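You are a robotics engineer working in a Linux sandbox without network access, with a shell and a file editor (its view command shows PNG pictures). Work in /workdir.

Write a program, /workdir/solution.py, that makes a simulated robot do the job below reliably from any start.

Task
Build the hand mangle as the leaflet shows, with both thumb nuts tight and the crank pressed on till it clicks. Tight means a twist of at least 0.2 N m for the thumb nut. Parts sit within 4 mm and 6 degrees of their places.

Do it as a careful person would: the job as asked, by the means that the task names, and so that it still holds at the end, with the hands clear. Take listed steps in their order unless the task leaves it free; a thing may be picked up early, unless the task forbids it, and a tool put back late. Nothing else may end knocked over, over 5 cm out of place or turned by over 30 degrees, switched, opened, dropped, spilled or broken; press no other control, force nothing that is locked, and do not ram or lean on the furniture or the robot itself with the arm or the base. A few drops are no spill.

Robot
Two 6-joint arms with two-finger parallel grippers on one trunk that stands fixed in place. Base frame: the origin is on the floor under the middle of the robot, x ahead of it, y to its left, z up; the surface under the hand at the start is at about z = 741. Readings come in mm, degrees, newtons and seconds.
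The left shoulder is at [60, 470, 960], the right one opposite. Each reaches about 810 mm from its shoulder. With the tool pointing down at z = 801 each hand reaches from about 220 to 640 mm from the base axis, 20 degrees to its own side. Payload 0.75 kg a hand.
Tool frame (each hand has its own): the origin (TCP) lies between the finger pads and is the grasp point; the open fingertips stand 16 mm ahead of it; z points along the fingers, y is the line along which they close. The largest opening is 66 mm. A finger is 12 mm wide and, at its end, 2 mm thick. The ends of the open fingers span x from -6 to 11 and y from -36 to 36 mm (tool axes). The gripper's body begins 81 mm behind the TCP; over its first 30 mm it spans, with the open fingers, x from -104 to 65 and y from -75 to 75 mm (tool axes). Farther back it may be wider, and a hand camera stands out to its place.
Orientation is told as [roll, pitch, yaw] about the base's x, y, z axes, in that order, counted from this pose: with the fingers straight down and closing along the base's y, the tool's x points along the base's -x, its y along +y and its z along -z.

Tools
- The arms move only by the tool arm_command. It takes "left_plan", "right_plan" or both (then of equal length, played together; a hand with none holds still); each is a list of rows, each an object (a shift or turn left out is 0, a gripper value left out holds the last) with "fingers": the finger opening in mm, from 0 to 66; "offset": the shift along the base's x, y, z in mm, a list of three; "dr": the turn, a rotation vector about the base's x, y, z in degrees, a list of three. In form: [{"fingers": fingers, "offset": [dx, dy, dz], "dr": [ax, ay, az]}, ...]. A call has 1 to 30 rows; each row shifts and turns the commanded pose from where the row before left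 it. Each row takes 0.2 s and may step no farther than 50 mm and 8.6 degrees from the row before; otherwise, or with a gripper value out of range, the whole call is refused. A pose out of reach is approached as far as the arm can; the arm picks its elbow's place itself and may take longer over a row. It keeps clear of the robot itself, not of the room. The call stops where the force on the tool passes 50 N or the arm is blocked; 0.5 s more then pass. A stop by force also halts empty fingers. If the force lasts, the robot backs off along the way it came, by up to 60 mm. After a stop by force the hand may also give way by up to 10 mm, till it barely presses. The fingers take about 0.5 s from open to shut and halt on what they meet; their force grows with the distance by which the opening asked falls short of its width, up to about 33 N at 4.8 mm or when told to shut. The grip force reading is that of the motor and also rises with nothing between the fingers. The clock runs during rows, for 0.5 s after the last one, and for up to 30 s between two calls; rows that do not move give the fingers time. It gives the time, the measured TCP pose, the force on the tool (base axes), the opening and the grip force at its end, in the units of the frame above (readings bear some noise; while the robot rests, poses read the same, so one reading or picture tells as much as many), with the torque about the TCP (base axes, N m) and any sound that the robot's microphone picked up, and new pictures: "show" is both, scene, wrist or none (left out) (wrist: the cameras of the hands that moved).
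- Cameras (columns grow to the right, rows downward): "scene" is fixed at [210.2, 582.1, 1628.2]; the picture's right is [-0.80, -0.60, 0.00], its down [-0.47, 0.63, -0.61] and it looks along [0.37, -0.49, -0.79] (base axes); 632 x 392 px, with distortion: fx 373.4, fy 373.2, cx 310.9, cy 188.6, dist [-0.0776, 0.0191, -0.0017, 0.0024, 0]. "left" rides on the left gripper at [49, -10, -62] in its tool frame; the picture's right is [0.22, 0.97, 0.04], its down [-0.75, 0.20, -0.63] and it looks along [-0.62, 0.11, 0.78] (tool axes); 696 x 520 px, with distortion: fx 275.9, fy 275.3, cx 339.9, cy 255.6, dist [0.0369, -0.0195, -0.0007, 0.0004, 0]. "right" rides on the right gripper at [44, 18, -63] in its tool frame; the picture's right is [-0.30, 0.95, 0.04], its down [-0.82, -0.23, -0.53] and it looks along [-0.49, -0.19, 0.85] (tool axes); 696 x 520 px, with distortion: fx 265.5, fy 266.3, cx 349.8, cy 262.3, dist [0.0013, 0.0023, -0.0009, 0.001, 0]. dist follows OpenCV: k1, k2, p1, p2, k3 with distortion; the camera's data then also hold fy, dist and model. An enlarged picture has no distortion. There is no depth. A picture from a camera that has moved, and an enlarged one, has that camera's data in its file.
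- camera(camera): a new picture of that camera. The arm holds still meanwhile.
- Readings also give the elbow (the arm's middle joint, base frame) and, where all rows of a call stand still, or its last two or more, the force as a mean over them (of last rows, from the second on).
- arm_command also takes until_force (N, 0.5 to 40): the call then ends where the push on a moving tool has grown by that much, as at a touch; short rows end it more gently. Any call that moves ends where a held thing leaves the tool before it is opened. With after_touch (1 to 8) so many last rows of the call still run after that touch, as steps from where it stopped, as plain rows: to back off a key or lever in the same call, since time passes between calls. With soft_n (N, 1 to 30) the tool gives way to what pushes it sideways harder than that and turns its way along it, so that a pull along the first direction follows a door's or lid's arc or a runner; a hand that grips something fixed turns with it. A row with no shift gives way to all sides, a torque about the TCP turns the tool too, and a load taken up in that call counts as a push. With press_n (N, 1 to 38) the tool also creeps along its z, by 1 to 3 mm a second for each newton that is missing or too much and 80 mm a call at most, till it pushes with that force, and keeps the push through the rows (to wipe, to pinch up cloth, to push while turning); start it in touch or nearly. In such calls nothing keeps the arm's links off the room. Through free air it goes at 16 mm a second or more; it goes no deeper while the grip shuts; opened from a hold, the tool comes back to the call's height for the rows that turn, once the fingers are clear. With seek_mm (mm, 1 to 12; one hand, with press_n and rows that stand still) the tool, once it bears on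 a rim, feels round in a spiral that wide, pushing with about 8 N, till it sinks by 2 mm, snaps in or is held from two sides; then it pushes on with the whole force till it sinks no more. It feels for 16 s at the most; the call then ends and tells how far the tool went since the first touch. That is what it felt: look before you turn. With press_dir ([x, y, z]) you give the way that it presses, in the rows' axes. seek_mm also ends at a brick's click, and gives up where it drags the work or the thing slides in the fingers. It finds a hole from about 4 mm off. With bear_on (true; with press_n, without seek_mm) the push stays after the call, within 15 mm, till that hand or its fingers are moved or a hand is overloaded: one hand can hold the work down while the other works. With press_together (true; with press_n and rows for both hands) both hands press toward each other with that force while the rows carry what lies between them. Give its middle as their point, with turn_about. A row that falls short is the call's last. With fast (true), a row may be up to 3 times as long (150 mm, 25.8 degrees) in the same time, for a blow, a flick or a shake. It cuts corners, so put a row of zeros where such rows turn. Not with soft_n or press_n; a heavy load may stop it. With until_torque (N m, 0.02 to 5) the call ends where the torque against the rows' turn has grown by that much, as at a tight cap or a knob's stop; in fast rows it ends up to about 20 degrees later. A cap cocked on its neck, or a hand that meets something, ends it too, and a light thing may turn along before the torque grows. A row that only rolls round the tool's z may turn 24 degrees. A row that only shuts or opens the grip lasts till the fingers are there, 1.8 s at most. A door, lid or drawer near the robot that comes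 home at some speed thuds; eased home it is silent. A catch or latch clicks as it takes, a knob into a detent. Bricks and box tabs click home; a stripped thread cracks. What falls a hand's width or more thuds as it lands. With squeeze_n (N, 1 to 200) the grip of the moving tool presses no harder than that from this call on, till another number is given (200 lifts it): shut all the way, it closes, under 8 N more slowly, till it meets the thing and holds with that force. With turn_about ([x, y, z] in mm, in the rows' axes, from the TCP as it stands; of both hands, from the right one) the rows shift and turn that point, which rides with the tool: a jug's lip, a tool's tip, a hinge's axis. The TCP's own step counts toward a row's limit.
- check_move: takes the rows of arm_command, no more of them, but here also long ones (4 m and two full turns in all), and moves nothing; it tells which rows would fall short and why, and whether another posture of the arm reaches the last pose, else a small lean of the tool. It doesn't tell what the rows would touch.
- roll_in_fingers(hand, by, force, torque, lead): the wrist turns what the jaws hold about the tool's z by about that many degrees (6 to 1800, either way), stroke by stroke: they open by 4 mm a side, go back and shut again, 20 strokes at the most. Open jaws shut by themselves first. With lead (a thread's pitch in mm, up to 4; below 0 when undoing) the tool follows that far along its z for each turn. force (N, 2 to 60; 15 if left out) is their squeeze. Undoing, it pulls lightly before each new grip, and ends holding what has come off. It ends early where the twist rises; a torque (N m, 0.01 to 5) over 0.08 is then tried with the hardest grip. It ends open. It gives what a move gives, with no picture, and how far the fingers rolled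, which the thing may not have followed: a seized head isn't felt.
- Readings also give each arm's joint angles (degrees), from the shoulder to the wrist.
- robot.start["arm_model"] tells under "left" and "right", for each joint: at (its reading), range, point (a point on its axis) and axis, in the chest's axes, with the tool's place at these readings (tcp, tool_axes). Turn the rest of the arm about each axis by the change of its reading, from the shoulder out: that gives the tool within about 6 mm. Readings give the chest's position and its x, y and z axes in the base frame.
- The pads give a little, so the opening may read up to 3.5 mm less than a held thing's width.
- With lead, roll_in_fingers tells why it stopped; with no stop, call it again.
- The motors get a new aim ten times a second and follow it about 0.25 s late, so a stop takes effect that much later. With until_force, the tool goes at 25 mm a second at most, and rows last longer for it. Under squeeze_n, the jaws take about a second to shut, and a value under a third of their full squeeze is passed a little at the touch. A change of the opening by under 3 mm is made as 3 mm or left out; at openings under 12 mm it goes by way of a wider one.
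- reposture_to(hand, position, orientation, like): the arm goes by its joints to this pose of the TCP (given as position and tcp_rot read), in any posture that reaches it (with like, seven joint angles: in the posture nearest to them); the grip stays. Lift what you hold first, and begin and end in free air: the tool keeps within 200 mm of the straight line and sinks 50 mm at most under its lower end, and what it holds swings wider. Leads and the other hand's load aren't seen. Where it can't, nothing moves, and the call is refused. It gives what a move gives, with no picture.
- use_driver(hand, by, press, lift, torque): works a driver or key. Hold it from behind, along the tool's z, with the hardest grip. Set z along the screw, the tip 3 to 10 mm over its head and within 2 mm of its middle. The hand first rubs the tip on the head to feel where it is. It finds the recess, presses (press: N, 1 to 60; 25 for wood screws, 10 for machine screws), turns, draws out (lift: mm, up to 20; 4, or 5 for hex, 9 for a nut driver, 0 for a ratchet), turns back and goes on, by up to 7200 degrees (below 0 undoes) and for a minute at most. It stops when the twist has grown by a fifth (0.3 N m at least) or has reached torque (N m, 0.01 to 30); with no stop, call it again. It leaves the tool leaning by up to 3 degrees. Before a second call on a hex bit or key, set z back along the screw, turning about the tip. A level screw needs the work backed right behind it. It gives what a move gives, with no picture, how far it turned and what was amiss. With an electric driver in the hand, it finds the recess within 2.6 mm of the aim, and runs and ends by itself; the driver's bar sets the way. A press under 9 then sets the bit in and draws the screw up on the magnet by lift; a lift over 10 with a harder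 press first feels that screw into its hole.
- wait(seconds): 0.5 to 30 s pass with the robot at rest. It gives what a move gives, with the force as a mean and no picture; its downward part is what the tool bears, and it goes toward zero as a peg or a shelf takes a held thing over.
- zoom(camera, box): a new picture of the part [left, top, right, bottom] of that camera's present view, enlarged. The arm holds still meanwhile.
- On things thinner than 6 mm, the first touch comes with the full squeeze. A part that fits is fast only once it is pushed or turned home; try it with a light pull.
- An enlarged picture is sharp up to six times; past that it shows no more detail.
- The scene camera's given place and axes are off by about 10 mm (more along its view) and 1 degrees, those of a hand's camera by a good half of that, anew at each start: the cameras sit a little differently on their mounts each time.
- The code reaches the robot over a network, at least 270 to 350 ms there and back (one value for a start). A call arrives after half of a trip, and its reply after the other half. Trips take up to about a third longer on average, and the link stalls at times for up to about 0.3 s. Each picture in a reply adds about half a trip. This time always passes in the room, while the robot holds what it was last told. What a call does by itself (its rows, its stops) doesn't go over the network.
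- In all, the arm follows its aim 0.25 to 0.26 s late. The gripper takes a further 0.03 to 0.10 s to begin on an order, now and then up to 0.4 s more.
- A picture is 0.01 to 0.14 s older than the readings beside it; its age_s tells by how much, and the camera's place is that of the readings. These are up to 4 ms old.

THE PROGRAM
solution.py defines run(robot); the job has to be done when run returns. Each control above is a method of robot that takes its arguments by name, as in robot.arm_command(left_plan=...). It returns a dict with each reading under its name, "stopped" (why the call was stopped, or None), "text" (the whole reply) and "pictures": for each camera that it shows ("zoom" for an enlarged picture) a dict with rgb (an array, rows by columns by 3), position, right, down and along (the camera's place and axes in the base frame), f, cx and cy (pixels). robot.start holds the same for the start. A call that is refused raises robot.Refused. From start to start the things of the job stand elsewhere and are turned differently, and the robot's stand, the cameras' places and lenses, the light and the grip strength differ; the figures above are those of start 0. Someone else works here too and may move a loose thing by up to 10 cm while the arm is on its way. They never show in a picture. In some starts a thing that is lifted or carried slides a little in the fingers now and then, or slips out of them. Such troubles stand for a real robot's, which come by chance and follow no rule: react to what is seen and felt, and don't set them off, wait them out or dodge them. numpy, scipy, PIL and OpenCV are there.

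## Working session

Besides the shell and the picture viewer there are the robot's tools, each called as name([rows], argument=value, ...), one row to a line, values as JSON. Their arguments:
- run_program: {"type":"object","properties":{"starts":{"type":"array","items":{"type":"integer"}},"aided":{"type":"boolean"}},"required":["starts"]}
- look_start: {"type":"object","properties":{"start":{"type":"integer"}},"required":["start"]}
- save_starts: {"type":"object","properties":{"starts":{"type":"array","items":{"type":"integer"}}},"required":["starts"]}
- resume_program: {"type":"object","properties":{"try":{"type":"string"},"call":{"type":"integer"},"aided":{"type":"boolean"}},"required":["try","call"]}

Start 0 reads:
time_s: 0.0
left_position: [287.2, 19.8, 1061.0]
left_tcp_rot: [0.9, 0.5, -0.3]
left_ft_force: [0.0, 0.0, 0.1]
left_torque: [0.03, -0.01, 0.06]
left_gripper_width: 66.0
left_grasp_force: 0.0
left_joint angles: [63.2, 35.2, 0.0, 37.3, 0.1, 108.5, 62.8]
left_elbow: [159.8, 272.0, 1171.0]
right_position: [381.5, -234.0, 1018.7]
right_tcp_rot: [-0.4, 0.8, 0.2]
right_ft_force: [0.4, 0.5, -0.4]
right_torque: [-0.03, 0.04, -0.04]
right_gripper_width: 66.0
right_grasp_force: 0.0
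right_joint angles: [36.2, 8.5, 0.0, 87.1, 0.1, 85.3, 36.0]
right_elbow: [143.0, -409.0, 1247.8]
chest position: [-0.0, -0.2, 960.0]
chest axes: [[1.0, 0.0, 0.0], [0.0, 1.0, 0.0], [0.0, 0.0, 1.0]]
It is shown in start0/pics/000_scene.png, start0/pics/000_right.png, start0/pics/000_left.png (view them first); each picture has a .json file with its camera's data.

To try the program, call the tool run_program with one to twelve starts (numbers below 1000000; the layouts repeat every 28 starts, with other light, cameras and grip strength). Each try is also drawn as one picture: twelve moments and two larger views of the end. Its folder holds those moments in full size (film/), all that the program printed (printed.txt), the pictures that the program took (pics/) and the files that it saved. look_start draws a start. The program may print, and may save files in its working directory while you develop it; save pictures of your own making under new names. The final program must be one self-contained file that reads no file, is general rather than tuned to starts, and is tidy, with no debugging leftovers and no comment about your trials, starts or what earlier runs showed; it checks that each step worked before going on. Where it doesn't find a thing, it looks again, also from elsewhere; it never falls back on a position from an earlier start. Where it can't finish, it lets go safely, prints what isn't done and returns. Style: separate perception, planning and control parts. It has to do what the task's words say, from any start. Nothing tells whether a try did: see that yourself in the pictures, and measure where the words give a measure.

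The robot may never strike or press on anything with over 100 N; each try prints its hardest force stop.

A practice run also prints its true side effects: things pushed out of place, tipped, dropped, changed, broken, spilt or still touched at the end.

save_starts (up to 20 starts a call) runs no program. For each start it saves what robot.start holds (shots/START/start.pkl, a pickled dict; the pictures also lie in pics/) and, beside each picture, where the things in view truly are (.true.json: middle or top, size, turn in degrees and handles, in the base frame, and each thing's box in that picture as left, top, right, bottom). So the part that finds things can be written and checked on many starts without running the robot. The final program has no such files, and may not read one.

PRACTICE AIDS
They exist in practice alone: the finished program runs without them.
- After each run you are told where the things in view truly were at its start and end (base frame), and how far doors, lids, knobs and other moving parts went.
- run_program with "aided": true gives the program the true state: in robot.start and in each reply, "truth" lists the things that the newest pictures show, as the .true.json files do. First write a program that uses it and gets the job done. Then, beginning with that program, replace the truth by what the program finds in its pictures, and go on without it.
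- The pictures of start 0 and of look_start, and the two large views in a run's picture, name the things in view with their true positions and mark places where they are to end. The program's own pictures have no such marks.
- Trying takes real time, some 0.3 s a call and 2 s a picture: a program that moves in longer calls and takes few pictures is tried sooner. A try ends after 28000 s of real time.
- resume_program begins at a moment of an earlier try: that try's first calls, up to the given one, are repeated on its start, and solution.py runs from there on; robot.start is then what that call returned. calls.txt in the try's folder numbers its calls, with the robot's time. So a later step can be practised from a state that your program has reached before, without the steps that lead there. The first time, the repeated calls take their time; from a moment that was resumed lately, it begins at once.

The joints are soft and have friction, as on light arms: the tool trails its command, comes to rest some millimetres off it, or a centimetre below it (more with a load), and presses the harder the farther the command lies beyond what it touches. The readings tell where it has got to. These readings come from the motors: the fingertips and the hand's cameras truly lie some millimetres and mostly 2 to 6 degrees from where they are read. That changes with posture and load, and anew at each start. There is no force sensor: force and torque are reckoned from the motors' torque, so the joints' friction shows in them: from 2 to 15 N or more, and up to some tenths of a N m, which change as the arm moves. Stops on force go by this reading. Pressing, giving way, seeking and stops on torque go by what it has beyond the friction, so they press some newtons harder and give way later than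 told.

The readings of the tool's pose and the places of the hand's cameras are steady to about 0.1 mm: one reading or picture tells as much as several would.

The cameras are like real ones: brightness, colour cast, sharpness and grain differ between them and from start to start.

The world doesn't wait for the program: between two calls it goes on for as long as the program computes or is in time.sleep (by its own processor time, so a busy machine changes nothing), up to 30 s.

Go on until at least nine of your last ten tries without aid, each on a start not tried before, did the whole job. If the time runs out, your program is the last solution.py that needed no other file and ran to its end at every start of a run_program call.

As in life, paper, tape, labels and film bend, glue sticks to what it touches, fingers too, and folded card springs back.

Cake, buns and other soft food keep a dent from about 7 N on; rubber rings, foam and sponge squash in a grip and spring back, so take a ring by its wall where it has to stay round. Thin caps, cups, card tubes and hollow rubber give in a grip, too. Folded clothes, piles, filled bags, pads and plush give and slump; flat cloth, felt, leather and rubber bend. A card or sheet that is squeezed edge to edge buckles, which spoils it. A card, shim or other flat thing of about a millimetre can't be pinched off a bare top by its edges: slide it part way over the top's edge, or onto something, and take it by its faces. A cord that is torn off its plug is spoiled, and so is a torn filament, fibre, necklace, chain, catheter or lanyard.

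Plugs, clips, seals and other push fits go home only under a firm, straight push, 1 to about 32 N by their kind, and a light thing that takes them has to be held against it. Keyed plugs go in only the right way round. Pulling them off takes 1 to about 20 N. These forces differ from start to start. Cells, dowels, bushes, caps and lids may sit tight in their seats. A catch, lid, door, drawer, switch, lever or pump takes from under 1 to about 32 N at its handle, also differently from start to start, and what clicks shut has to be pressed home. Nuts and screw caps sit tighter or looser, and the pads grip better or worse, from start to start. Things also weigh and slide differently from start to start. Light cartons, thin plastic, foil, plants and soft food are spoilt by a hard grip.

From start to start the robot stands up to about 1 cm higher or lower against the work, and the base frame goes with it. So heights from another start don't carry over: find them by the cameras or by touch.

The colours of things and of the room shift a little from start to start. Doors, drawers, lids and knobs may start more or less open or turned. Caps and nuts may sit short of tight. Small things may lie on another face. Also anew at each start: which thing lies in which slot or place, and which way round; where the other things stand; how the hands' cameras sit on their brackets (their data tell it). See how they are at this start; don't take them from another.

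```bash
cd /workdir; ls -laR . | head -60; cat start0/pics/*.json; nproc; free -g; python3 -V
```

```text
.:
total 16
drwxr-xr-x  4 agent agent 4096 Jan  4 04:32 .
drwxr-xr-x 22 root  root  4096 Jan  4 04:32 ..
drwxr-xr-x  2 agent agent 4096 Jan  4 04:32 pics
drwxr-xr-x  3 agent agent 4096 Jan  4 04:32 start0

./pics:
total 8
drwxr-xr-x 2 agent agent 4096 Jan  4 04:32 .
drwxr-xr-x 4 agent agent 4096 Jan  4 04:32 ..

./start0:
total 12
drwxr-xr-x 3 agent agent 4096 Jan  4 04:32 .
drwxr-xr-x 4 agent agent 4096 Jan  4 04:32 ..
drwxr-xr-x 2 agent agent 4096 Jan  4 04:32 pics

./start0/pics:
total 1376
drwxr-xr-x 2 agent agent   4096 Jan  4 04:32 .
drwxr-xr-x 3 agent agent   4096 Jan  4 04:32 ..
-rw-r--r-- 1 agent agent    274 Jan  1  1970 000_left.json
-rw-r--r-- 1 agent agent 477637 Jan  1  1970 000_left.png
-rw-r--r-- 1 agent agent    276 Jan  1  1970 000_right.json
-rw-r--r-- 1 agent agent 513402 Jan  1  1970 000_right.png
-rw-r--r-- 1 agent agent    275 Jan  1  1970 000_scene.json
-rw-r--r-- 1 agent agent 390130 Jan  1  1970 000_scene.png
{"position": [238.3, 8.4, 1121.9], "right": [-0.2165, 0.9759, -0.0257], "down": [0.7571, 0.1844, 0.6267], "along": [0.6164, 0.1162, -0.7788], "f": 275.9, "cx": 339.9, "cy": 255.6, "fy": 275.3, "dist": [0.0369, -0.0195, -0.0007, 0.0004, 0], "model": "radial", "age_s": 0.051}{"position": [338.9, -215.6, 1082.8], "right": [0.2928, 0.9547, -0.0519], "down": [0.8256, -0.2251, 0.5174], "along": [0.4823, -0.1944, -0.8542], "f": 265.5, "cx": 349.8, "cy": 262.3, "fy": 266.3, "dist": [0.0013, 0.0023, -0.0009, 0.001, 0], "model": "radial", "age_s": 0.044}{"position": [210.2, 582.1, 1628.2], "right": [-0.7995, -0.6006, 0.0], "down": [-0.4741, 0.6311, -0.614], "along": [0.3688, -0.4909, -0.7893], "f": 373.4, "cx": 310.9, "cy": 188.6, "fy": 373.2, "dist":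 [-0.0776, 0.0191, -0.0017, 0.0024, 0], "model": "radial", "age_s": 0.118}2
               total        used        free      shared  buff/cache   available
Mem:               3           0           3           0           0           3
Swap:              0           0           0
Python 3.13.15
```

View /workdir/start0/pics/000_scene.png

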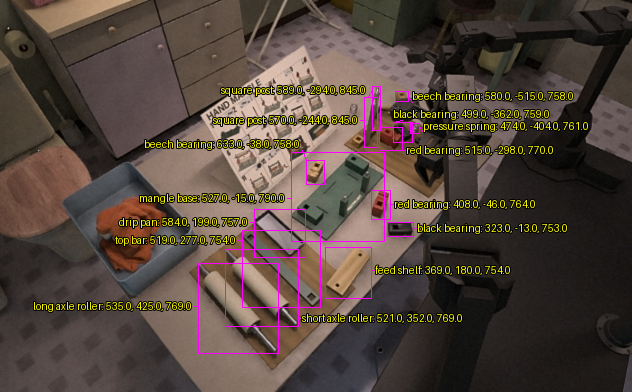

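View /workdir/start0/pics/000_right.png

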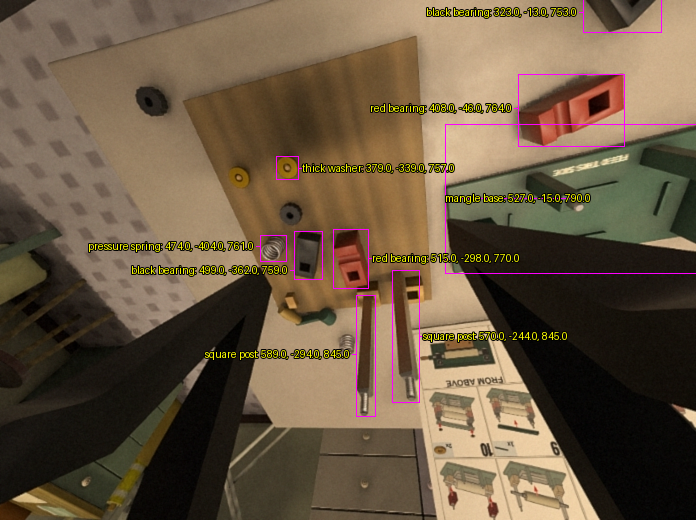

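View /workdir/start0/pics/000_left.png

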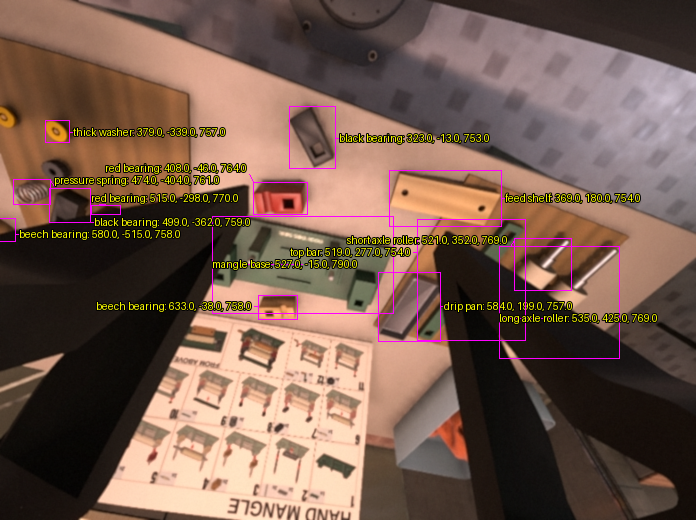

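save_starts(starts=[0,1,2,3,4,5,6,7,8,9,10,11,12,13,14,15,16,17,18,19])

```text
shots/0: start.pkl, pics/000_scene.true.json, pics/000_right.true.json, pics/000_left.true.json
shots/1: start.pkl, pics/000_scene.true.json, pics/000_right.true.json, pics/000_left.true.json
shots/2: start.pkl, pics/000_scene.true.json, pics/000_right.true.json, pics/000_left.true.json
shots/3: start.pkl, pics/000_scene.true.json, pics/000_right.true.json, pics/000_left.true.json
shots/4: start.pkl, pics/000_scene.true.json, pics/000_right.true.json, pics/000_left.true.json
shots/5: start.pkl, pics/000_scene.true.json, pics/000_right.true.json, pics/000_left.true.json
shots/6: start.pkl, pics/000_scene.true.json, pics/000_right.true.json, pics/000_left.true.json
shots/7: start.pkl, pics/000_scene.true.json, pics/000_right.true.json, pics/000_left.true.json
shots/8: start.pkl, pics/000_scene.true.json, pics/000_right.true.json, pics/000_left.true.json
shots/9: start.pkl, pics/000_scene.true.json, pics/000_right.true.json, pics/000_left.true.json
shots/10: start.pkl, pics/000_scene.true.json, pics/000_right.true.json, pics/000_left.true.json
shots/11: start.pkl, pics/000_scene.true.json, pics/000_right.true.json, pics/000_left.true.json
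shots/12: start.pkl, pics/000_scene.true.json, pics/000_right.true.json, pics/000_left.true.json
shots/13: start.pkl, pics/000_scene.true.json, pics/000_right.true.json, pics/000_left.true.json
shots/14: start.pkl, pics/000_scene.true.json, pics/000_right.true.json, pics/000_left.true.json
shots/15: start.pkl, pics/000_scene.true.json, pics/000_right.true.json, pics/000_left.true.json
shots/16: start.pkl, pics/000_scene.true.json, pics/000_right.true.json, pics/000_left.true.json
shots/17: start.pkl, pics/000_scene.true.json, pics/000_right.true.json, pics/000_left.true.json
shots/18: start.pkl, pics/000_scene.true.json, pics/000_right.true.json, pics/000_left.true.json
shots/19: start.pkl, pics/000_scene.true.json, pics/000_right.true.json, pics/000_left.true.json
```

```bash
cd /workdir; cat > solution.py <<'EOF'
import numpy as np
from PIL import Image
def run(robot):
    print(robot.start.keys())
    print({k:v for k,v in robot.start.items() if k!='pictures'})
    print([m for m in dir(robot) if not m.startswith('_')])
    r=robot.zoom(camera='scene',box=[190,40,360,200])
    print(r['text'])
    print({k:(v if k!='rgb' else v.shape) for k,v in r['pictures']['zoom'].items()})
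    r=robot.zoom(camera='left',box=[100,310,380,520])
    print({k:(v if k!='rgb' else v.shape) for k,v in r['pictures']['zoom'].items()})
    r=robot.zoom(camera='right',box=[400,310,680,520])
EOF
```

```text
(no output)
```

run_program(starts=[0], aided=true)

```text
start 0: the program ran to its end; ended at 2 s after 3 calls; force stops 0; side effects: none; picture: runs/002_start0/film.png
truly, at the start (base frame, mm): mangle base middle [527.0, -15.0, 790.0], turned -92.0 degrees; drip pan middle [584.0, 199.0, 757.0], turned 171.0 degrees; feed shelf middle [369.0, 180.0, 754.0], turned -90.0 degrees; top bar middle [519.0, 277.0, 754.0], turned 171.0 degrees; long axle roller middle [535.0, 425.0, 769.0], turned 81.0 degrees; short axle roller middle [521.0, 352.0, 769.0], turned 81.0 degrees; square post middle [570.0, -244.0, 845.0], turned -164.0 degrees; beech bearing middle [633.0, -38.0, 758.0], turned -167.0 degrees; red bearing middle [515.0, -298.0, 770.0], turned -92.0 degrees; black bearing middle [499.0, -362.0, 759.0], turned -118.0 degrees; pressure spring middle [474.0, -404.0, 761.0], turned 17.0 degrees; thick washer middle [379.0, -339.0, 757.0], turned 88.0 degrees; square post middle [589.0, -294.0, 845.0], turned 2.0 degrees; beech bearing middle [580.0, -515.0, 758.0], turned -135.0 degrees; red bearing middle [408.0, -46.0, 764.0], turned 11.0 degrees; black bearing middle [323.0, -13.0, 753.0], turned -53.0 degrees
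truly, at the end (base frame, mm): mangle base middle [527.0, -15.0, 790.0], turned -92.0 degrees; drip pan middle [584.0, 199.0, 757.0], turned 171.0 degrees; feed shelf middle [369.0, 180.0, 754.0], turned -90.0 degrees; top bar middle [519.0, 277.0, 754.0], turned 171.0 degrees; long axle roller middle [535.0, 425.0, 769.0], turned 81.0 degrees; short axle roller middle [521.0, 352.0, 769.0], turned 81.0 degrees; square post middle [570.0, -244.0, 845.0], turned -164.0 degrees; beech bearing middle [633.0, -38.0, 758.0], turned -167.0 degrees; red bearing middle [515.0, -298.0, 770.0], turned -92.0 degrees; black bearing middle [499.0, -362.0, 759.0], turned -118.0 degrees; pressure spring middle [474.0, -404.0, 761.0], turned 17.0 degrees; thick washer middle [379.0, -339.0, 757.0], turned 88.0 degrees; square post middle [589.0, -294.0, 845.0], turned 2.0 degrees; beech bearing middle [580.0, -515.0, 758.0], turned -135.0 degrees; red bearing middle [408.0, -46.0, 764.0], turned 11.0 degrees; black bearing middle [323.0, -13.0, 753.0], turned -53.0 degrees
yaw': 2.0, 'tilt': 0, 'foot_top_z': [747.0, 942.0]}, {'name': 'beech bearing', 'centre': [580.0, -515.0, 758.0], 'size': [30.0, 64.0, 33.0], 'yaw': -135.0, 'tilt': 0, 'foot_top_z': [741.0, 774.0]}, {'name': 'red bearing', 'centre': [408.0, -46.0, 764.0], 'size': [30.0, 64.0, 44.0], 'yaw': 11.0, 'tilt': 0, 'foot_top_z': [741.0, 786.0]}, {'name': 'black bearing', 'centre': [323.0, -13.0, 753.0], 'size': [30.0, 64.0, 23.0], 'yaw': -53.0, 'tilt': 0, 'foot_top_z': [741.0, 764.0]}], 'arm_model': {'left': {'at': [63.18, 35.22, 0.01, 37.31, 0.12, 108.49, 62.85], 'range': [[-175.0, 175.0], [-104.0, 70.0], [0.0, 0.0], [2.0, 178.0], [-175.0, 175.0], [-105.0, 126.0], [-175.0, 175.0]], 'point': [[60.0, 470.0, -48.1], [60.0, 470.0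, 0.0], [60.0, 470.0, 0.0], [160.0, 272.2, 210.8], [246.1, 101.9, 270.8], [289.1, 16.8, 300.8], [288.1, 18.4, 196.1]], 'axis': [[0.0, 0.0, -1.0], [0.8924, 0.4512, 0.0], [0.0, 0.0, 0.0], [0.8924, 0.4512, 0.0], [-0.4304, 0.8513, -0.3003], [0.8927, 0.4506, -0.002], [0.0098, -0.0149, 0.9998]], 'slides': [False, False, False, False, False, False, False], 'tcp': [287.2, 19.8, 101.1], 'tool_axes': [[-0.9999, 0.0056, 0.0091], [0.0057, 0.9999, 0.0148], [-0.009, 0.0149, -0.9998]]}, 'right': {'at': [36.23, 8.54, 0.0, 87.07, 0.12, 85.3, 35.97], 'range': [[-175.0, 175.0], [-104.0, 70.0], [0.0, 0.0], [2.0, 178.0], [-175.0, 175.0], [-105.0, 126.0], [-175.0, 175.0]], 'point': [[60.0, -470.0, -48.0], [60.0, -470.0, 0.0], [60.0, -470.0, 0.0], [143.4, -408.9, 287.8], [304.0, -291.2, 268.3], [384.3, -232.4, 258.5], [382.8, -233.2, 153.8]], 'axis': [[0.0, 0.0, 1.0], [-0.5911, 0.8066, 0.0], [0.0, 0.0, 0.0], [-0.5911, 0.8066, 0.0], [0.8028, 0.5882, -0.0978], [-0.5909, 0.8067, 0.0022], [-0.0141, -0.0077, -0.9999]], 'slides': [False, False, False, False, False, False, False], 'tcp': [381.5, -233.9, 58.8], 'tool_axes': [[-0.9999, -0.0035, 0.0133], [-0.0036, 1.0, -0.0076], [-0.0133, -0.0077, -0.9999]]}}}
['Refused', 'start']
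2.39 times; it has an f, cx and cy of its own
{'position': array([ 210.2,  582.1, 1628.2]), 'right': array([-0.7995, -0.6006,  0.    ]), 'down': array([-0.4741,  0.6311, -0.614 ]), 'along': array([ 0.3688, -0.4909, -0.7893]), 'f': 891.4, 'cx': 404.4, 'cy': 361.7, 'age_s': 0.054, 'rgb': (389, 632, 3)}
{'position': array([ 238.5,    7.9, 1119.6]), 'right': array([-0.2166,  0.976 , -0.0247]), 'down': array([0.7577, 0.184 , 0.6261]), 'along': array([ 0.6155,  0.1169, -0.7794]), 'f': 679.2, 'cx': 592.6, 'cy': -132.5, 'age_s': 0.049, 'rgb': (517, 696, 3)}
```

```bash
cd /workdir; ls -R runs shots/0 pics| head -60; cat runs/002_start0/printed.txt | head -c 6000; echo; cat runs/002_start0/calls.txt; cat shots/0/pics/000_scene.true.json
```

```text
pics:

runs:
002_start0

runs/002_start0:
calls.txt
film
film.png
pics
printed.txt
solution.py

runs/002_start0/film:
00_0s.png
01_0s.png
02_0s.png
03_0s.png
04_0s.png
05_0s.png
06_2s.png
07_2s.png
08_2s.png
09_2s.png
10_2s.png
11_2s.png

runs/002_start0/pics:
000_left.json
000_left.png
000_right.json
000_right.png
000_scene.json
000_scene.png
001_zoom.json
001_zoom.png
002_zoom.json
002_zoom.png
003_zoom.json
003_zoom.png

shots/0:
pics
start.pkl

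shots/0/pics:
000_left.json
000_left.png
000_left.true.json
000_right.json
000_right.png
000_right.true.json
000_scene.json
000_scene.png
000_scene.true.json
dict_keys(['stopped', 'text', 'time_s', 'left_position', 'left_tcp_rot', 'left_ft_force', 'left_torque', 'left_gripper_width', 'left_grasp_force', 'left_joint angles', 'left_elbow', 'right_position', 'right_tcp_rot', 'right_ft_force', 'right_torque', 'right_gripper_width', 'right_grasp_force', 'right_joint angles', 'right_elbow', 'chest position', 'chest axes', 'truth', 'pictures', 'arm_model'])
{'stopped': None, 'text': 'time_s: 0.0\nleft_position: [287.2, 19.8, 1061.0]\nleft_tcp_rot: [0.9, 0.5, -0.3]\nleft_ft_force: [0.0, 0.0, 0.1]\nleft_torque: [0.03, -0.01, 0.06]\nleft_gripper_width: 66.0\nleft_grasp_force: 0.0\nleft_joint angles: [63.2, 35.2, 0.0, 37.3, 0.1, 108.5, 62.8]\nleft_elbow: [159.8, 272.0, 1171.0]\nright_position: [381.5, -234.0, 1018.7]\nright_tcp_rot: [-0.4, 0.8, 0.2]\nright_ft_force: [0.4, 0.5, -0.4]\nright_torque: [-0.03, 0.04, -0.04]\nright_gripper_width: 66.0\nright_grasp_force: 0.0\nright_joint angles: [36.2, 8.5, 0.0, 87.1, 0.1, 85.3, 36.0]\nright_elbow: [143.0, -409.0, 1247.8]\nchest position: [-0.0, -0.2, 960.0]\nchest axes: [[1.0, 0.0, 0.0], [0.0, 1.0, 0.0], [0.0, 0.0, 1.0]]', 'time_s': 0.0, 'left_position': [287.2, 19.8, 1061.0], 'left_tcp_rot': [0.9, 0.5, -0.3], 'left_ft_force': [0.0, 0.0, 0.1], 'left_torque': [0.03, -0.01, 0.06], 'left_gripper_width': 66.0, 'left_grasp_force': 0.0, 'left_joint angles': [63.2, 35.2, 0.0, 37.3, 0.1, 108.5, 62.8], 'left_elbow': [159.8, 272.0, 1171.0], 'right_position': [381.5, -234.0, 1018.7], 'right_tcp_rot': [-0.4, 0.8, 0.2], 'right_ft_force': [0.4, 0.5, -0.4], 'right_torque': [-0.03, 0.04, -0.04], 'right_gripper_width': 66.0, 'right_grasp_force': 0.0, 'right_joint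 angles': [36.2, 8.5, 0.0, 87.1, 0.1, 85.3, 36.0], 'right_elbow': [143.0, -409.0, 1247.8], 'chest position': [-0.0, -0.2, 960.0], 'chest axes': [[1.0, 0.0, 0.0], [0.0, 1.0, 0.0], [0.0, 0.0, 1.0]], 'truth': [{'name': 'mangle base', 'centre': [527.0, -15.0, 790.0], 'size': [300.0, 130.0, 97.0], 'yaw': -92.0, 'tilt': 0, 'foot_top_z': [741.0, 838.0]}, {'name': 'drip pan', 'centre': [584.0, 199.0, 757.0], 'size': [150.0, 56.0, 20.0], 'yaw': 171.0, 'tilt': 0, 'foot_top_z': [747.0, 767.0]}, {'name': 'feed shelf', 'centre': [369.0, 180.0, 754.0], 'size': [140.0, 48.0, 15.0], 'yaw': -90.0, 'tilt': 4, 'foot_top_z': [741.0, 766.0]}, {'name': 'top bar', 'centre': [519.0, 277.0, 754.0], 'size': [270.0, 28.0, 14.0], 'yaw': 171.0, 'tilt': 0, 'foot_top_z': [747.0, 761.0]}, {'name': 'long axle roller', 'centre': [535.0, 425.0, 769.0], 'size': [44.0, 44.0, 296.0], 'yaw': 81.0, 'tilt': 90, 'foot_top_z': [746.0, 792.0]}, {'name': 'short axle roller', 'centre': [521.0, 352.0, 769.0], 'size': [44.0, 44.0, 268.0], 'yaw': 81.0, 'tilt': 90, 'foot_top_z': [746.0, 792.0]}, {'name': 'square post', 'centre': [570.0, -244.0, 845.0], 'size': [14.0, 14.0, 195.0], 'yaw': -164.0, 'tilt': 0, 'foot_top_z': [747.0, 942.0]}, {'name': 'beech bearing', 'centre': [633.0, -38.0, 758.0], 'size': [30.0, 64.0, 33.0], 'yaw': -167.0, 'tilt': 0, 'foot_top_z': [741.0, 774.0]}, {'name': 'red bearing', 'centre': [515.0, -298.0, 770.0], 'size': [30.0, 64.0, 44.0], 'yaw': -92.0, 'tilt': 0, 'foot_top_z': [747.0, 792.0]}, {'name': 'black bearing', 'centre': [499.0, -362.0, 759.0], 'size': [30.0, 64.0, 23.0], 'yaw': -118.0, 'tilt': 0, 'foot_top_z': [747.0, 770.0]}, {'name': 'pressure spring', 'centre': [474.0, -404.0, 761.0], 'size': [28.0, 28.0, 28.0], 'yaw': 17.0, 'tilt': 0, 'foot_top_z': [747.0, 775.0]}, {'name': 'thick washer',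 'centre': [379.0, -339.0, 757.0], 'size': [26.0, 26.0, 4.0], 'yaw': 88.0, 'tilt': 0, 'foot_top_z': [755.0, 759.0]}, {'name': 'square post', 'centre': [589.0, -294.0, 845.0], 'size': [14.0, 14.0, 195.0], 'yaw': 2.0, 'tilt': 0, 'foot_top_z': [747.0, 942.0]}, {'name': 'beech bearing', 'centre': [580.0, -515.0, 758.0], 'size': [30.0, 64.0, 33.0], 'yaw': -135.0, 'tilt': 0, 'foot_top_z': [741.0, 774.0]}, {'name': 'red bearing', 'centre': [408.0, -46.0, 764.0], 'size': [30.0, 64.0, 44.0], 'yaw': 11.0, 'tilt': 0, 'foot_top_z': [741.0, 786.0]}, {'name': 'black bearing', 'centre': [323.0, -13.0, 753.0], 'size': [30.0, 64.0, 23.0], 'yaw': -53.0, 'tilt': 0, 'foot_top_z': [741.0, 764.0]}], 'arm_model': {'left': {'at': [63.18, 35.22, 0.01, 37.31, 0.12, 108.49, 62.85], 'range': [[-175.0, 175.0], [-104.0, 70.0], [0.0, 0.0], [2.0, 178.0], [-175.0, 175.0], [-105.0, 126.0], [-175.0, 175.0]], 'point': [[60.0, 470.0, -48.1], [60.0, 470.0, 0.0], [60.0, 470.0, 0.0], [160.0, 272.2, 210.8], [246.1, 101.9, 270.8], [289.1, 16.8, 300.8], [288.1, 18.4, 196.1]], 'axis': [[0.0, 0.0, -1.0], [0.8924, 0.4512, 0.0], [0.0, 0.0, 0.0], [0.8924, 0.4512, 0.0], [-0.4304, 0.8513, -0.3003], [0.8927, 0.4506, -0.002], [0.0098, -0.0149, 0.9998]], 'slides': [False, False, False, False, False, False, False], 'tcp': [287.2, 19.8, 101.1], 'tool_axes': [[-0.9999, 0.0056, 0.0091], [0.0057, 0.9999, 0.0148], [-0.009, 0.0149, -0.9998]]}, 'right': {'at': [36.23, 8.54, 0.0, 87.07, 0.12, 85.3, 35.97], 'range': [[-175.0, 175.0], [-104.0, 70.0], [0.0, 0.0], [2.0, 178.0], [-175.0, 175.0], [-105.0, 126.0], [-175.0, 175.0]], 'point': [[60.0, -470.0, -48.0], [60.0, -470.0, 0.0], [60.0, -470.0, 0.0], [143.4, -408.9, 287.8], [304.0, -291.2, 268.3], [384.3, -232.4, 258.5], [382.8, -233.2, 153.8]], 'axis': [[0.0, 0.0, 1.0], [-0.5911, 0.8066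, 0.0], [0.0, 0.0, 0.0], [-0.5911, 0.8066, 0.0], [0.8028, 0.5882, -0.0978], [-0.5909, 0.8067, 0.0022], [-0.0141, -0.0077, -0.9999]], 'slides': [False, False, False, False, False, False, False], 'tcp': [381.5, -233.9, 58.8], 'tool_axes': [[-0.9999, -0.0035, 0.0133], [-0.0036, 1.0, -0.0076], [-0.0133, -0.0077, -0.9999]]}}}
['Refused', 'start']
2.39 times; it has an f, cx and cy of its own
{'position': array([ 210.2,  582.1, 1628.2]), 'right': array([-0.7995, -0.6006,  0.    ]), 'down': array([-0.4741,  0.6311, -0.614 ]), 'along': array([ 0.3688, -0.4909, -0.7893]), 'f': 891.4, 'cx': 404.4, 'cy': 361.7, 'age_s': 0.054, 'rgb': (389, 632, 3)}
{'position': array([ 238.5,    7.9, 1119.6]), 'right': array([-0.2166,  0.976 , -0.0247]),
1 0.3 s zoom
2 0.8 s zoom
3 1.4 s zoom
{"time_s": 0.0, "things": [{"name": "mangle base", "centre": [527.0, -15.0, 790.0], "size": [300.0, 130.0, 97.0], "yaw": -92.0, "tilt": 0, "foot_top_z": [741.0, 838.0], "box": [291, 152, 384, 241]}, {"name": "drip pan", "centre": [584.0, 199.0, 757.0], "size": [150.0, 56.0, 20.0], "yaw": 171.0, "tilt": 0, "foot_top_z": [747.0, 767.0], "box": [254, 209, 305, 257]}, {"name": "feed shelf", "centre": [369.0, 180.0, 754.0], "size": [140.0, 48.0, 15.0], "yaw": -90.0, "tilt": 4, "foot_top_z": [741.0, 766.0], "box": [325, 247, 371, 298]}, {"name": "top bar", "centre": [519.0, 277.0, 754.0], "size": [270.0, 28.0, 14.0], "yaw": 171.0, "tilt": 0, "foot_top_z": [747.0, 761.0], "box": [242, 230, 320, 307]}, {"name": "long axle roller", "centre": [535.0, 425.0, 769.0], "size": [44.0, 44.0, 296.0], "yaw": 81.0, "tilt": 90, "foot_top_z": [746.0, 792.0], "box": [198, 263, 278, 353]}, {"name": "short axle roller", "centre": [521.0, 352.0, 769.0], "size": [44.0, 44.0, 268.0], "yaw": 81.0, "tilt": 90, "foot_top_z": [746.0, 792.0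], "box": [225, 249, 298, 326]}, {"name": "square post", "centre": [570.0, -244.0, 845.0], "size": [14.0, 14.0, 195.0], "yaw": -164.0, "tilt": 0, "foot_top_z": [747.0, 942.0], "box": [364, 97, 377, 147]}, {"name": "beech bearing", "centre": [633.0, -38.0, 758.0], "size": [30.0, 64.0, 33.0], "yaw": -167.0, "tilt": 0, "foot_top_z": [741.0, 774.0], "box": [306, 160, 324, 184]}, {"name": "red bearing", "centre": [515.0, -298.0, 770.0], "size": [30.0, 64.0, 44.0], "yaw": -92.0, "tilt": 0, "foot_top_z": [747.0, 792.0], "box": [379, 127, 402, 150]}, {"name": "black bearing", "centre": [499.0, -362.0, 759.0], "size": [30.0, 64.0, 23.0], "yaw": -118.0, "tilt": 0, "foot_top_z": [747.0, 770.0], "box": [393, 122, 412, 142]}, {"name": "pressure spring", "centre": [474.0, -404.0, 761.0], "size": [28.0, 28.0, 28.0], "yaw": 17.0, "tilt": 0, "foot_top_z": [747.0, 775.0], "box": [410, 123, 419, 133]}, {"name": "thick washer", "centre": [379.0, -339.0, 757.0], "size": [26.0, 26.0, 4.0], "yaw": 88.0, "tilt": 0, "foot_top_z": [755.0, 759.0]}, {"name": "square post", "centre": [589.0, -294.0, 845.0], "size": [14.0, 14.0, 195.0], "yaw": 2.0, "tilt": 0, "foot_top_z": [747.0, 942.0], "box": [372, 86, 380, 130]}, {"name": "beech bearing", "centre": [580.0, -515.0, 758.0], "size": [30.0, 64.0, 33.0], "yaw": -135.0, "tilt": 0, "foot_top_z": [741.0, 774.0], "box": [395, 91, 408, 101]}, {"name": "red bearing", "centre": [408.0, -46.0, 764.0], "size": [30.0, 64.0, 44.0], "yaw": 11.0, "tilt": 0, "foot_top_z": [741.0, 786.0], "box": [371, 190, 390, 219]}, {"name": "black bearing", "centre": [323.0, -13.0, 753.0], "size": [30.0, 64.0, 23.0], "yaw": -53.0, "tilt": 0, "foot_top_z": [741.0, 764.0], "box": [387, 222, 413, 236]}]}
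```

View /workdir/runs/002_start0/film.png

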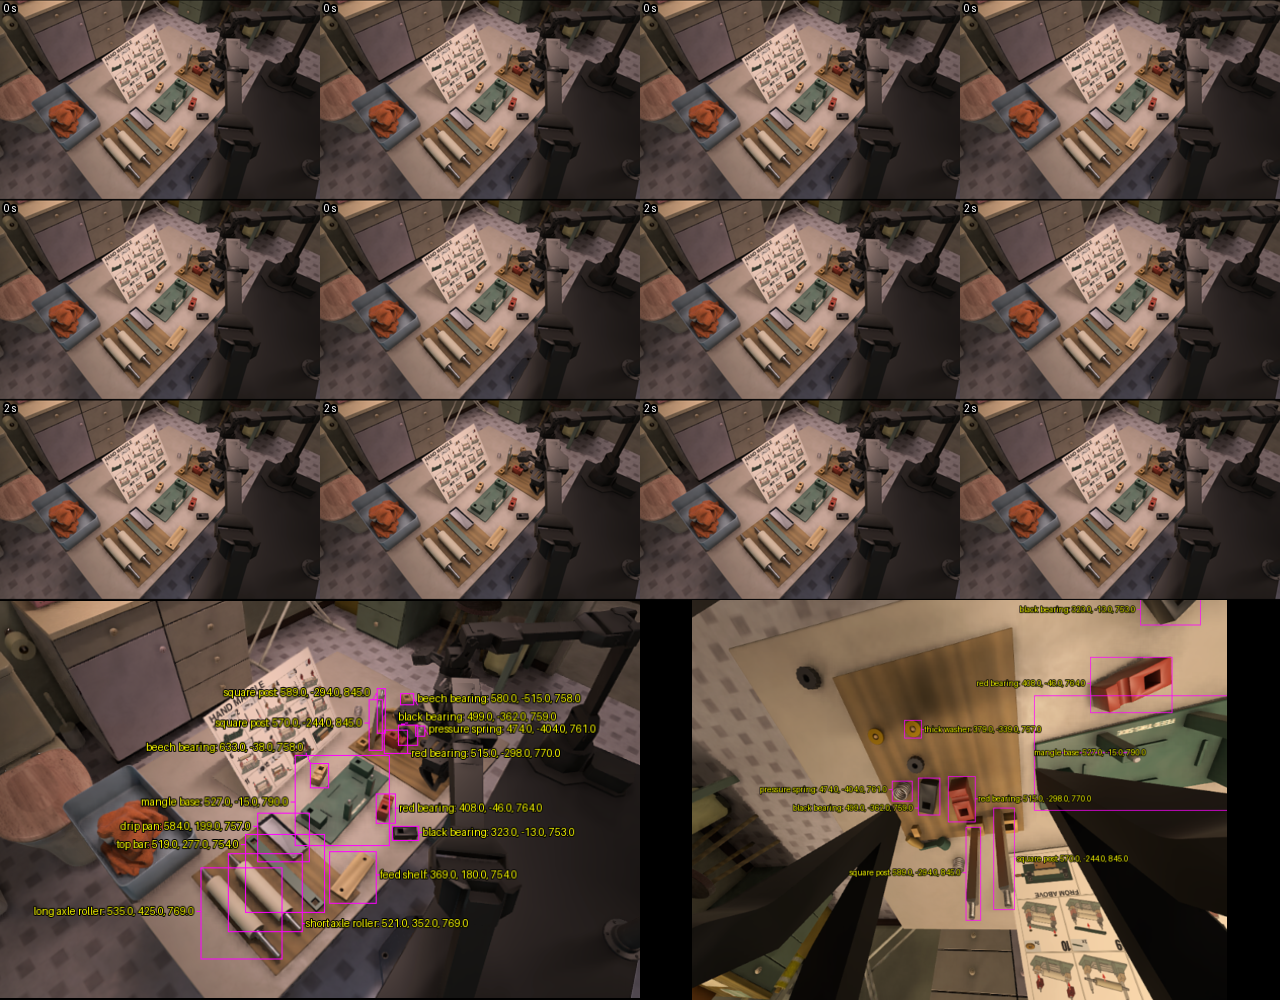

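View /workdir/runs/002_start0/pics/001_zoom.png

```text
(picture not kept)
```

View /workdir/runs/002_start0/pics/002_zoom.png

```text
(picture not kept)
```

```bash
cd /workdir; cat > mont.py <<'EOF'
import sys,pickle
from PIL import Image,ImageDraw
def mont(ims,cols,out,labels=None,scale=1.0):
    ims=[i if isinstance(i,Image.Image) else Image.fromarray(i) for i in ims]
    if scale!=1: ims=[i.resize((int(i.width*scale),int(i.height*scale)),Image.LANCZOS) for i in ims]
    w=max(i.width for i in ims);h=max(i.height for i in ims)
    rows=(len(ims)+cols-1)//cols
    M=Image.new('RGB',(w*cols,h*rows))
    d=ImageDraw.Draw(M)
    for k,i in enumerate(ims):
        M.paste(i,((k%cols)*w,(k//cols)*h))
        if labels: d.text(((k%cols)*w+3,(k//cols)*h+3),str(labels[k]),fill=(255,255,0))
    M.save(out)
if __name__=='__main__':
    out=sys.argv[1];cols=int(sys.argv[2]);sc=float(sys.argv[3])
    mont([Image.open(f).convert('RGB') for f in sys.argv[4:]],cols,out,[f.split('/')[-1] for f in sys.argv[4:]],sc)
EOF
python3 -c "
import pickle
from mont import mont
S=[pickle.load(open(f'shots/{i}/start.pkl','rb')) for i in range(20)]
mont([s['pictures']['scene']['rgb'] for s in S[:9]],3,'m1.png',range(9))
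mont([s['pictures']['scene']['rgb'] for s in S[9:18]],3,'m2.png',range(9,18))
for s in S:
    print(s['left_position'],s['right_position'],s['pictures']['scene']['position'],s['pictures']['scene']['along'],s['pictures']['scene']['f'])
print(S[0]['pictures']['left'].keys())
"; python3 -m pip list 2>/dev/null; which gcc g++ cc clang
```

```text
[287.2, 19.8, 1061.0] [381.5, -234.0, 1018.7] [ 210.2  582.1 1628.2] [ 0.3688 -0.4909 -0.7893] 373.4
[349.3, 41.5, 1006.7] [334.7, -250.3, 1080.0] [ 242.4 1096.9 1702.6] [ 0.1836 -0.7577 -0.6262] 495.9
[283.8, 51.0, 1063.2] [323.8, -264.9, 1098.0] [ 260.4  727.2 1532.8] [ 0.1635 -0.7058 -0.6892] 387.0
[287.1, 15.1, 1037.5] [430.8, -414.3, 1090.2] [ 161.6  -33.1 1887.1] [ 0.2836 -0.0129 -0.9588] 512.9
[347.5, 57.6, 1036.4] [398.1, -362.4, 1041.9] [  30.7 -924.  1825.5] [ 0.3308  0.5855 -0.7401] 487.4
[342.8, 82.4, 988.7] [295.7, -193.6, 1107.0] [ 216.5  845.3 1436.8] [ 0.2587 -0.7511 -0.6074] 391.4
[332.9, 116.4, 1017.7] [357.2, -215.8, 1044.2] [ 369.9 -823.2 1463.5] [ 0.1699  0.7249 -0.6676] 343.3
[333.6, 116.0, 994.8] [313.6, -162.3, 1050.2] [ 125.8 -508.1 1687.6] [ 0.3606  0.4243 -0.8307] 358.4
[350.7, 29.7, 1012.7] [421.8, -392.5, 1029.8] [-358.9 1083.9 1984.8] [ 0.4288 -0.6395 -0.6381] 488.0
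[351.9, -0.3, 988.6] [374.1, -286.8, 1085.6] [ 227.8  674.3 2043.3] [ 0.1108 -0.4937 -0.8625] 461.0
[287.2, 25.0, 1050.7] [350.7, -315.3, 1097.4] [ 112.6 -916.8 1419.7] [ 0.3431  0.7085 -0.6166] 485.7
[285.0, 45.5, 1058.6] [340.4, -242.3, 1088.4] [ -27.8 -720.1 2011. ] [ 0.4125  0.4056 -0.8157] 523.2
[280.1, 70.1, 1066.4] [368.9, -194.4, 1026.2] [ 274.1 -876.5 1446.9] [ 0.1586  0.7674 -0.6212] 389.1
[335.0, 109.8, 989.7] [332.0, -254.4, 1117.7] [ 217.2  897.9 1927.1] [ 0.1736 -0.6027 -0.7788] 474.3
[337.2, 101.5, 995.2] [306.2, -177.0, 1080.4] [ 476.5 1159.8 1702.3] [-0.0137 -0.7845 -0.6199] 497.8
[345.8, 62.7, 993.1] [368.7, -279.0, 1051.9] [ 210.8 -312.  1891.9] [ 0.2189  0.2079 -0.9533] 442.9
[351.2, 9.1, 988.8] [374.9, -371.9, 1036.4] [ 159.9 -563.4 1688.1] [ 0.306   0.4447 -0.8418] 322.2
[348.3, 53.1, 1021.0] [343.7, -306.1, 1048.0] [ 260.5 -946.8 1977.4] [ 0.1237  0.5893 -0.7984] 449.7
[283.9, 49.3, 1039.3] [310.3, -168.8, 1044.2] [ 251.   828.8 1504.6] [ 0.1476 -0.7182 -0.68  ] 368.8
[335.9, 107.5, 984.5] [334.1, -251.7, 1110.8] [ 275.4 -807.9 1530.9] [ 0.2606  0.6301 -0.7315] 377.3
dict_keys(['position', 'right', 'down', 'along', 'f', 'cx', 'cy', 'fy', 'dist', 'model', 'age_s', 'rgb'])which: no gcc in (/usr/local/sbin:/usr/local/bin:/usr/sbin:/usr/bin:/sbin:/bin)
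which: no g++ in (/usr/local/sbin:/usr/local/bin:/usr/sbin:/usr/bin:/sbin:/bin)
which: no cc in (/usr/local/sbin:/usr/local/bin:/usr/sbin:/usr/bin:/sbin:/bin)
which: no clang in (/usr/local/sbin:/usr/local/bin:/usr/sbin:/usr/bin:/sbin:/bin)
```

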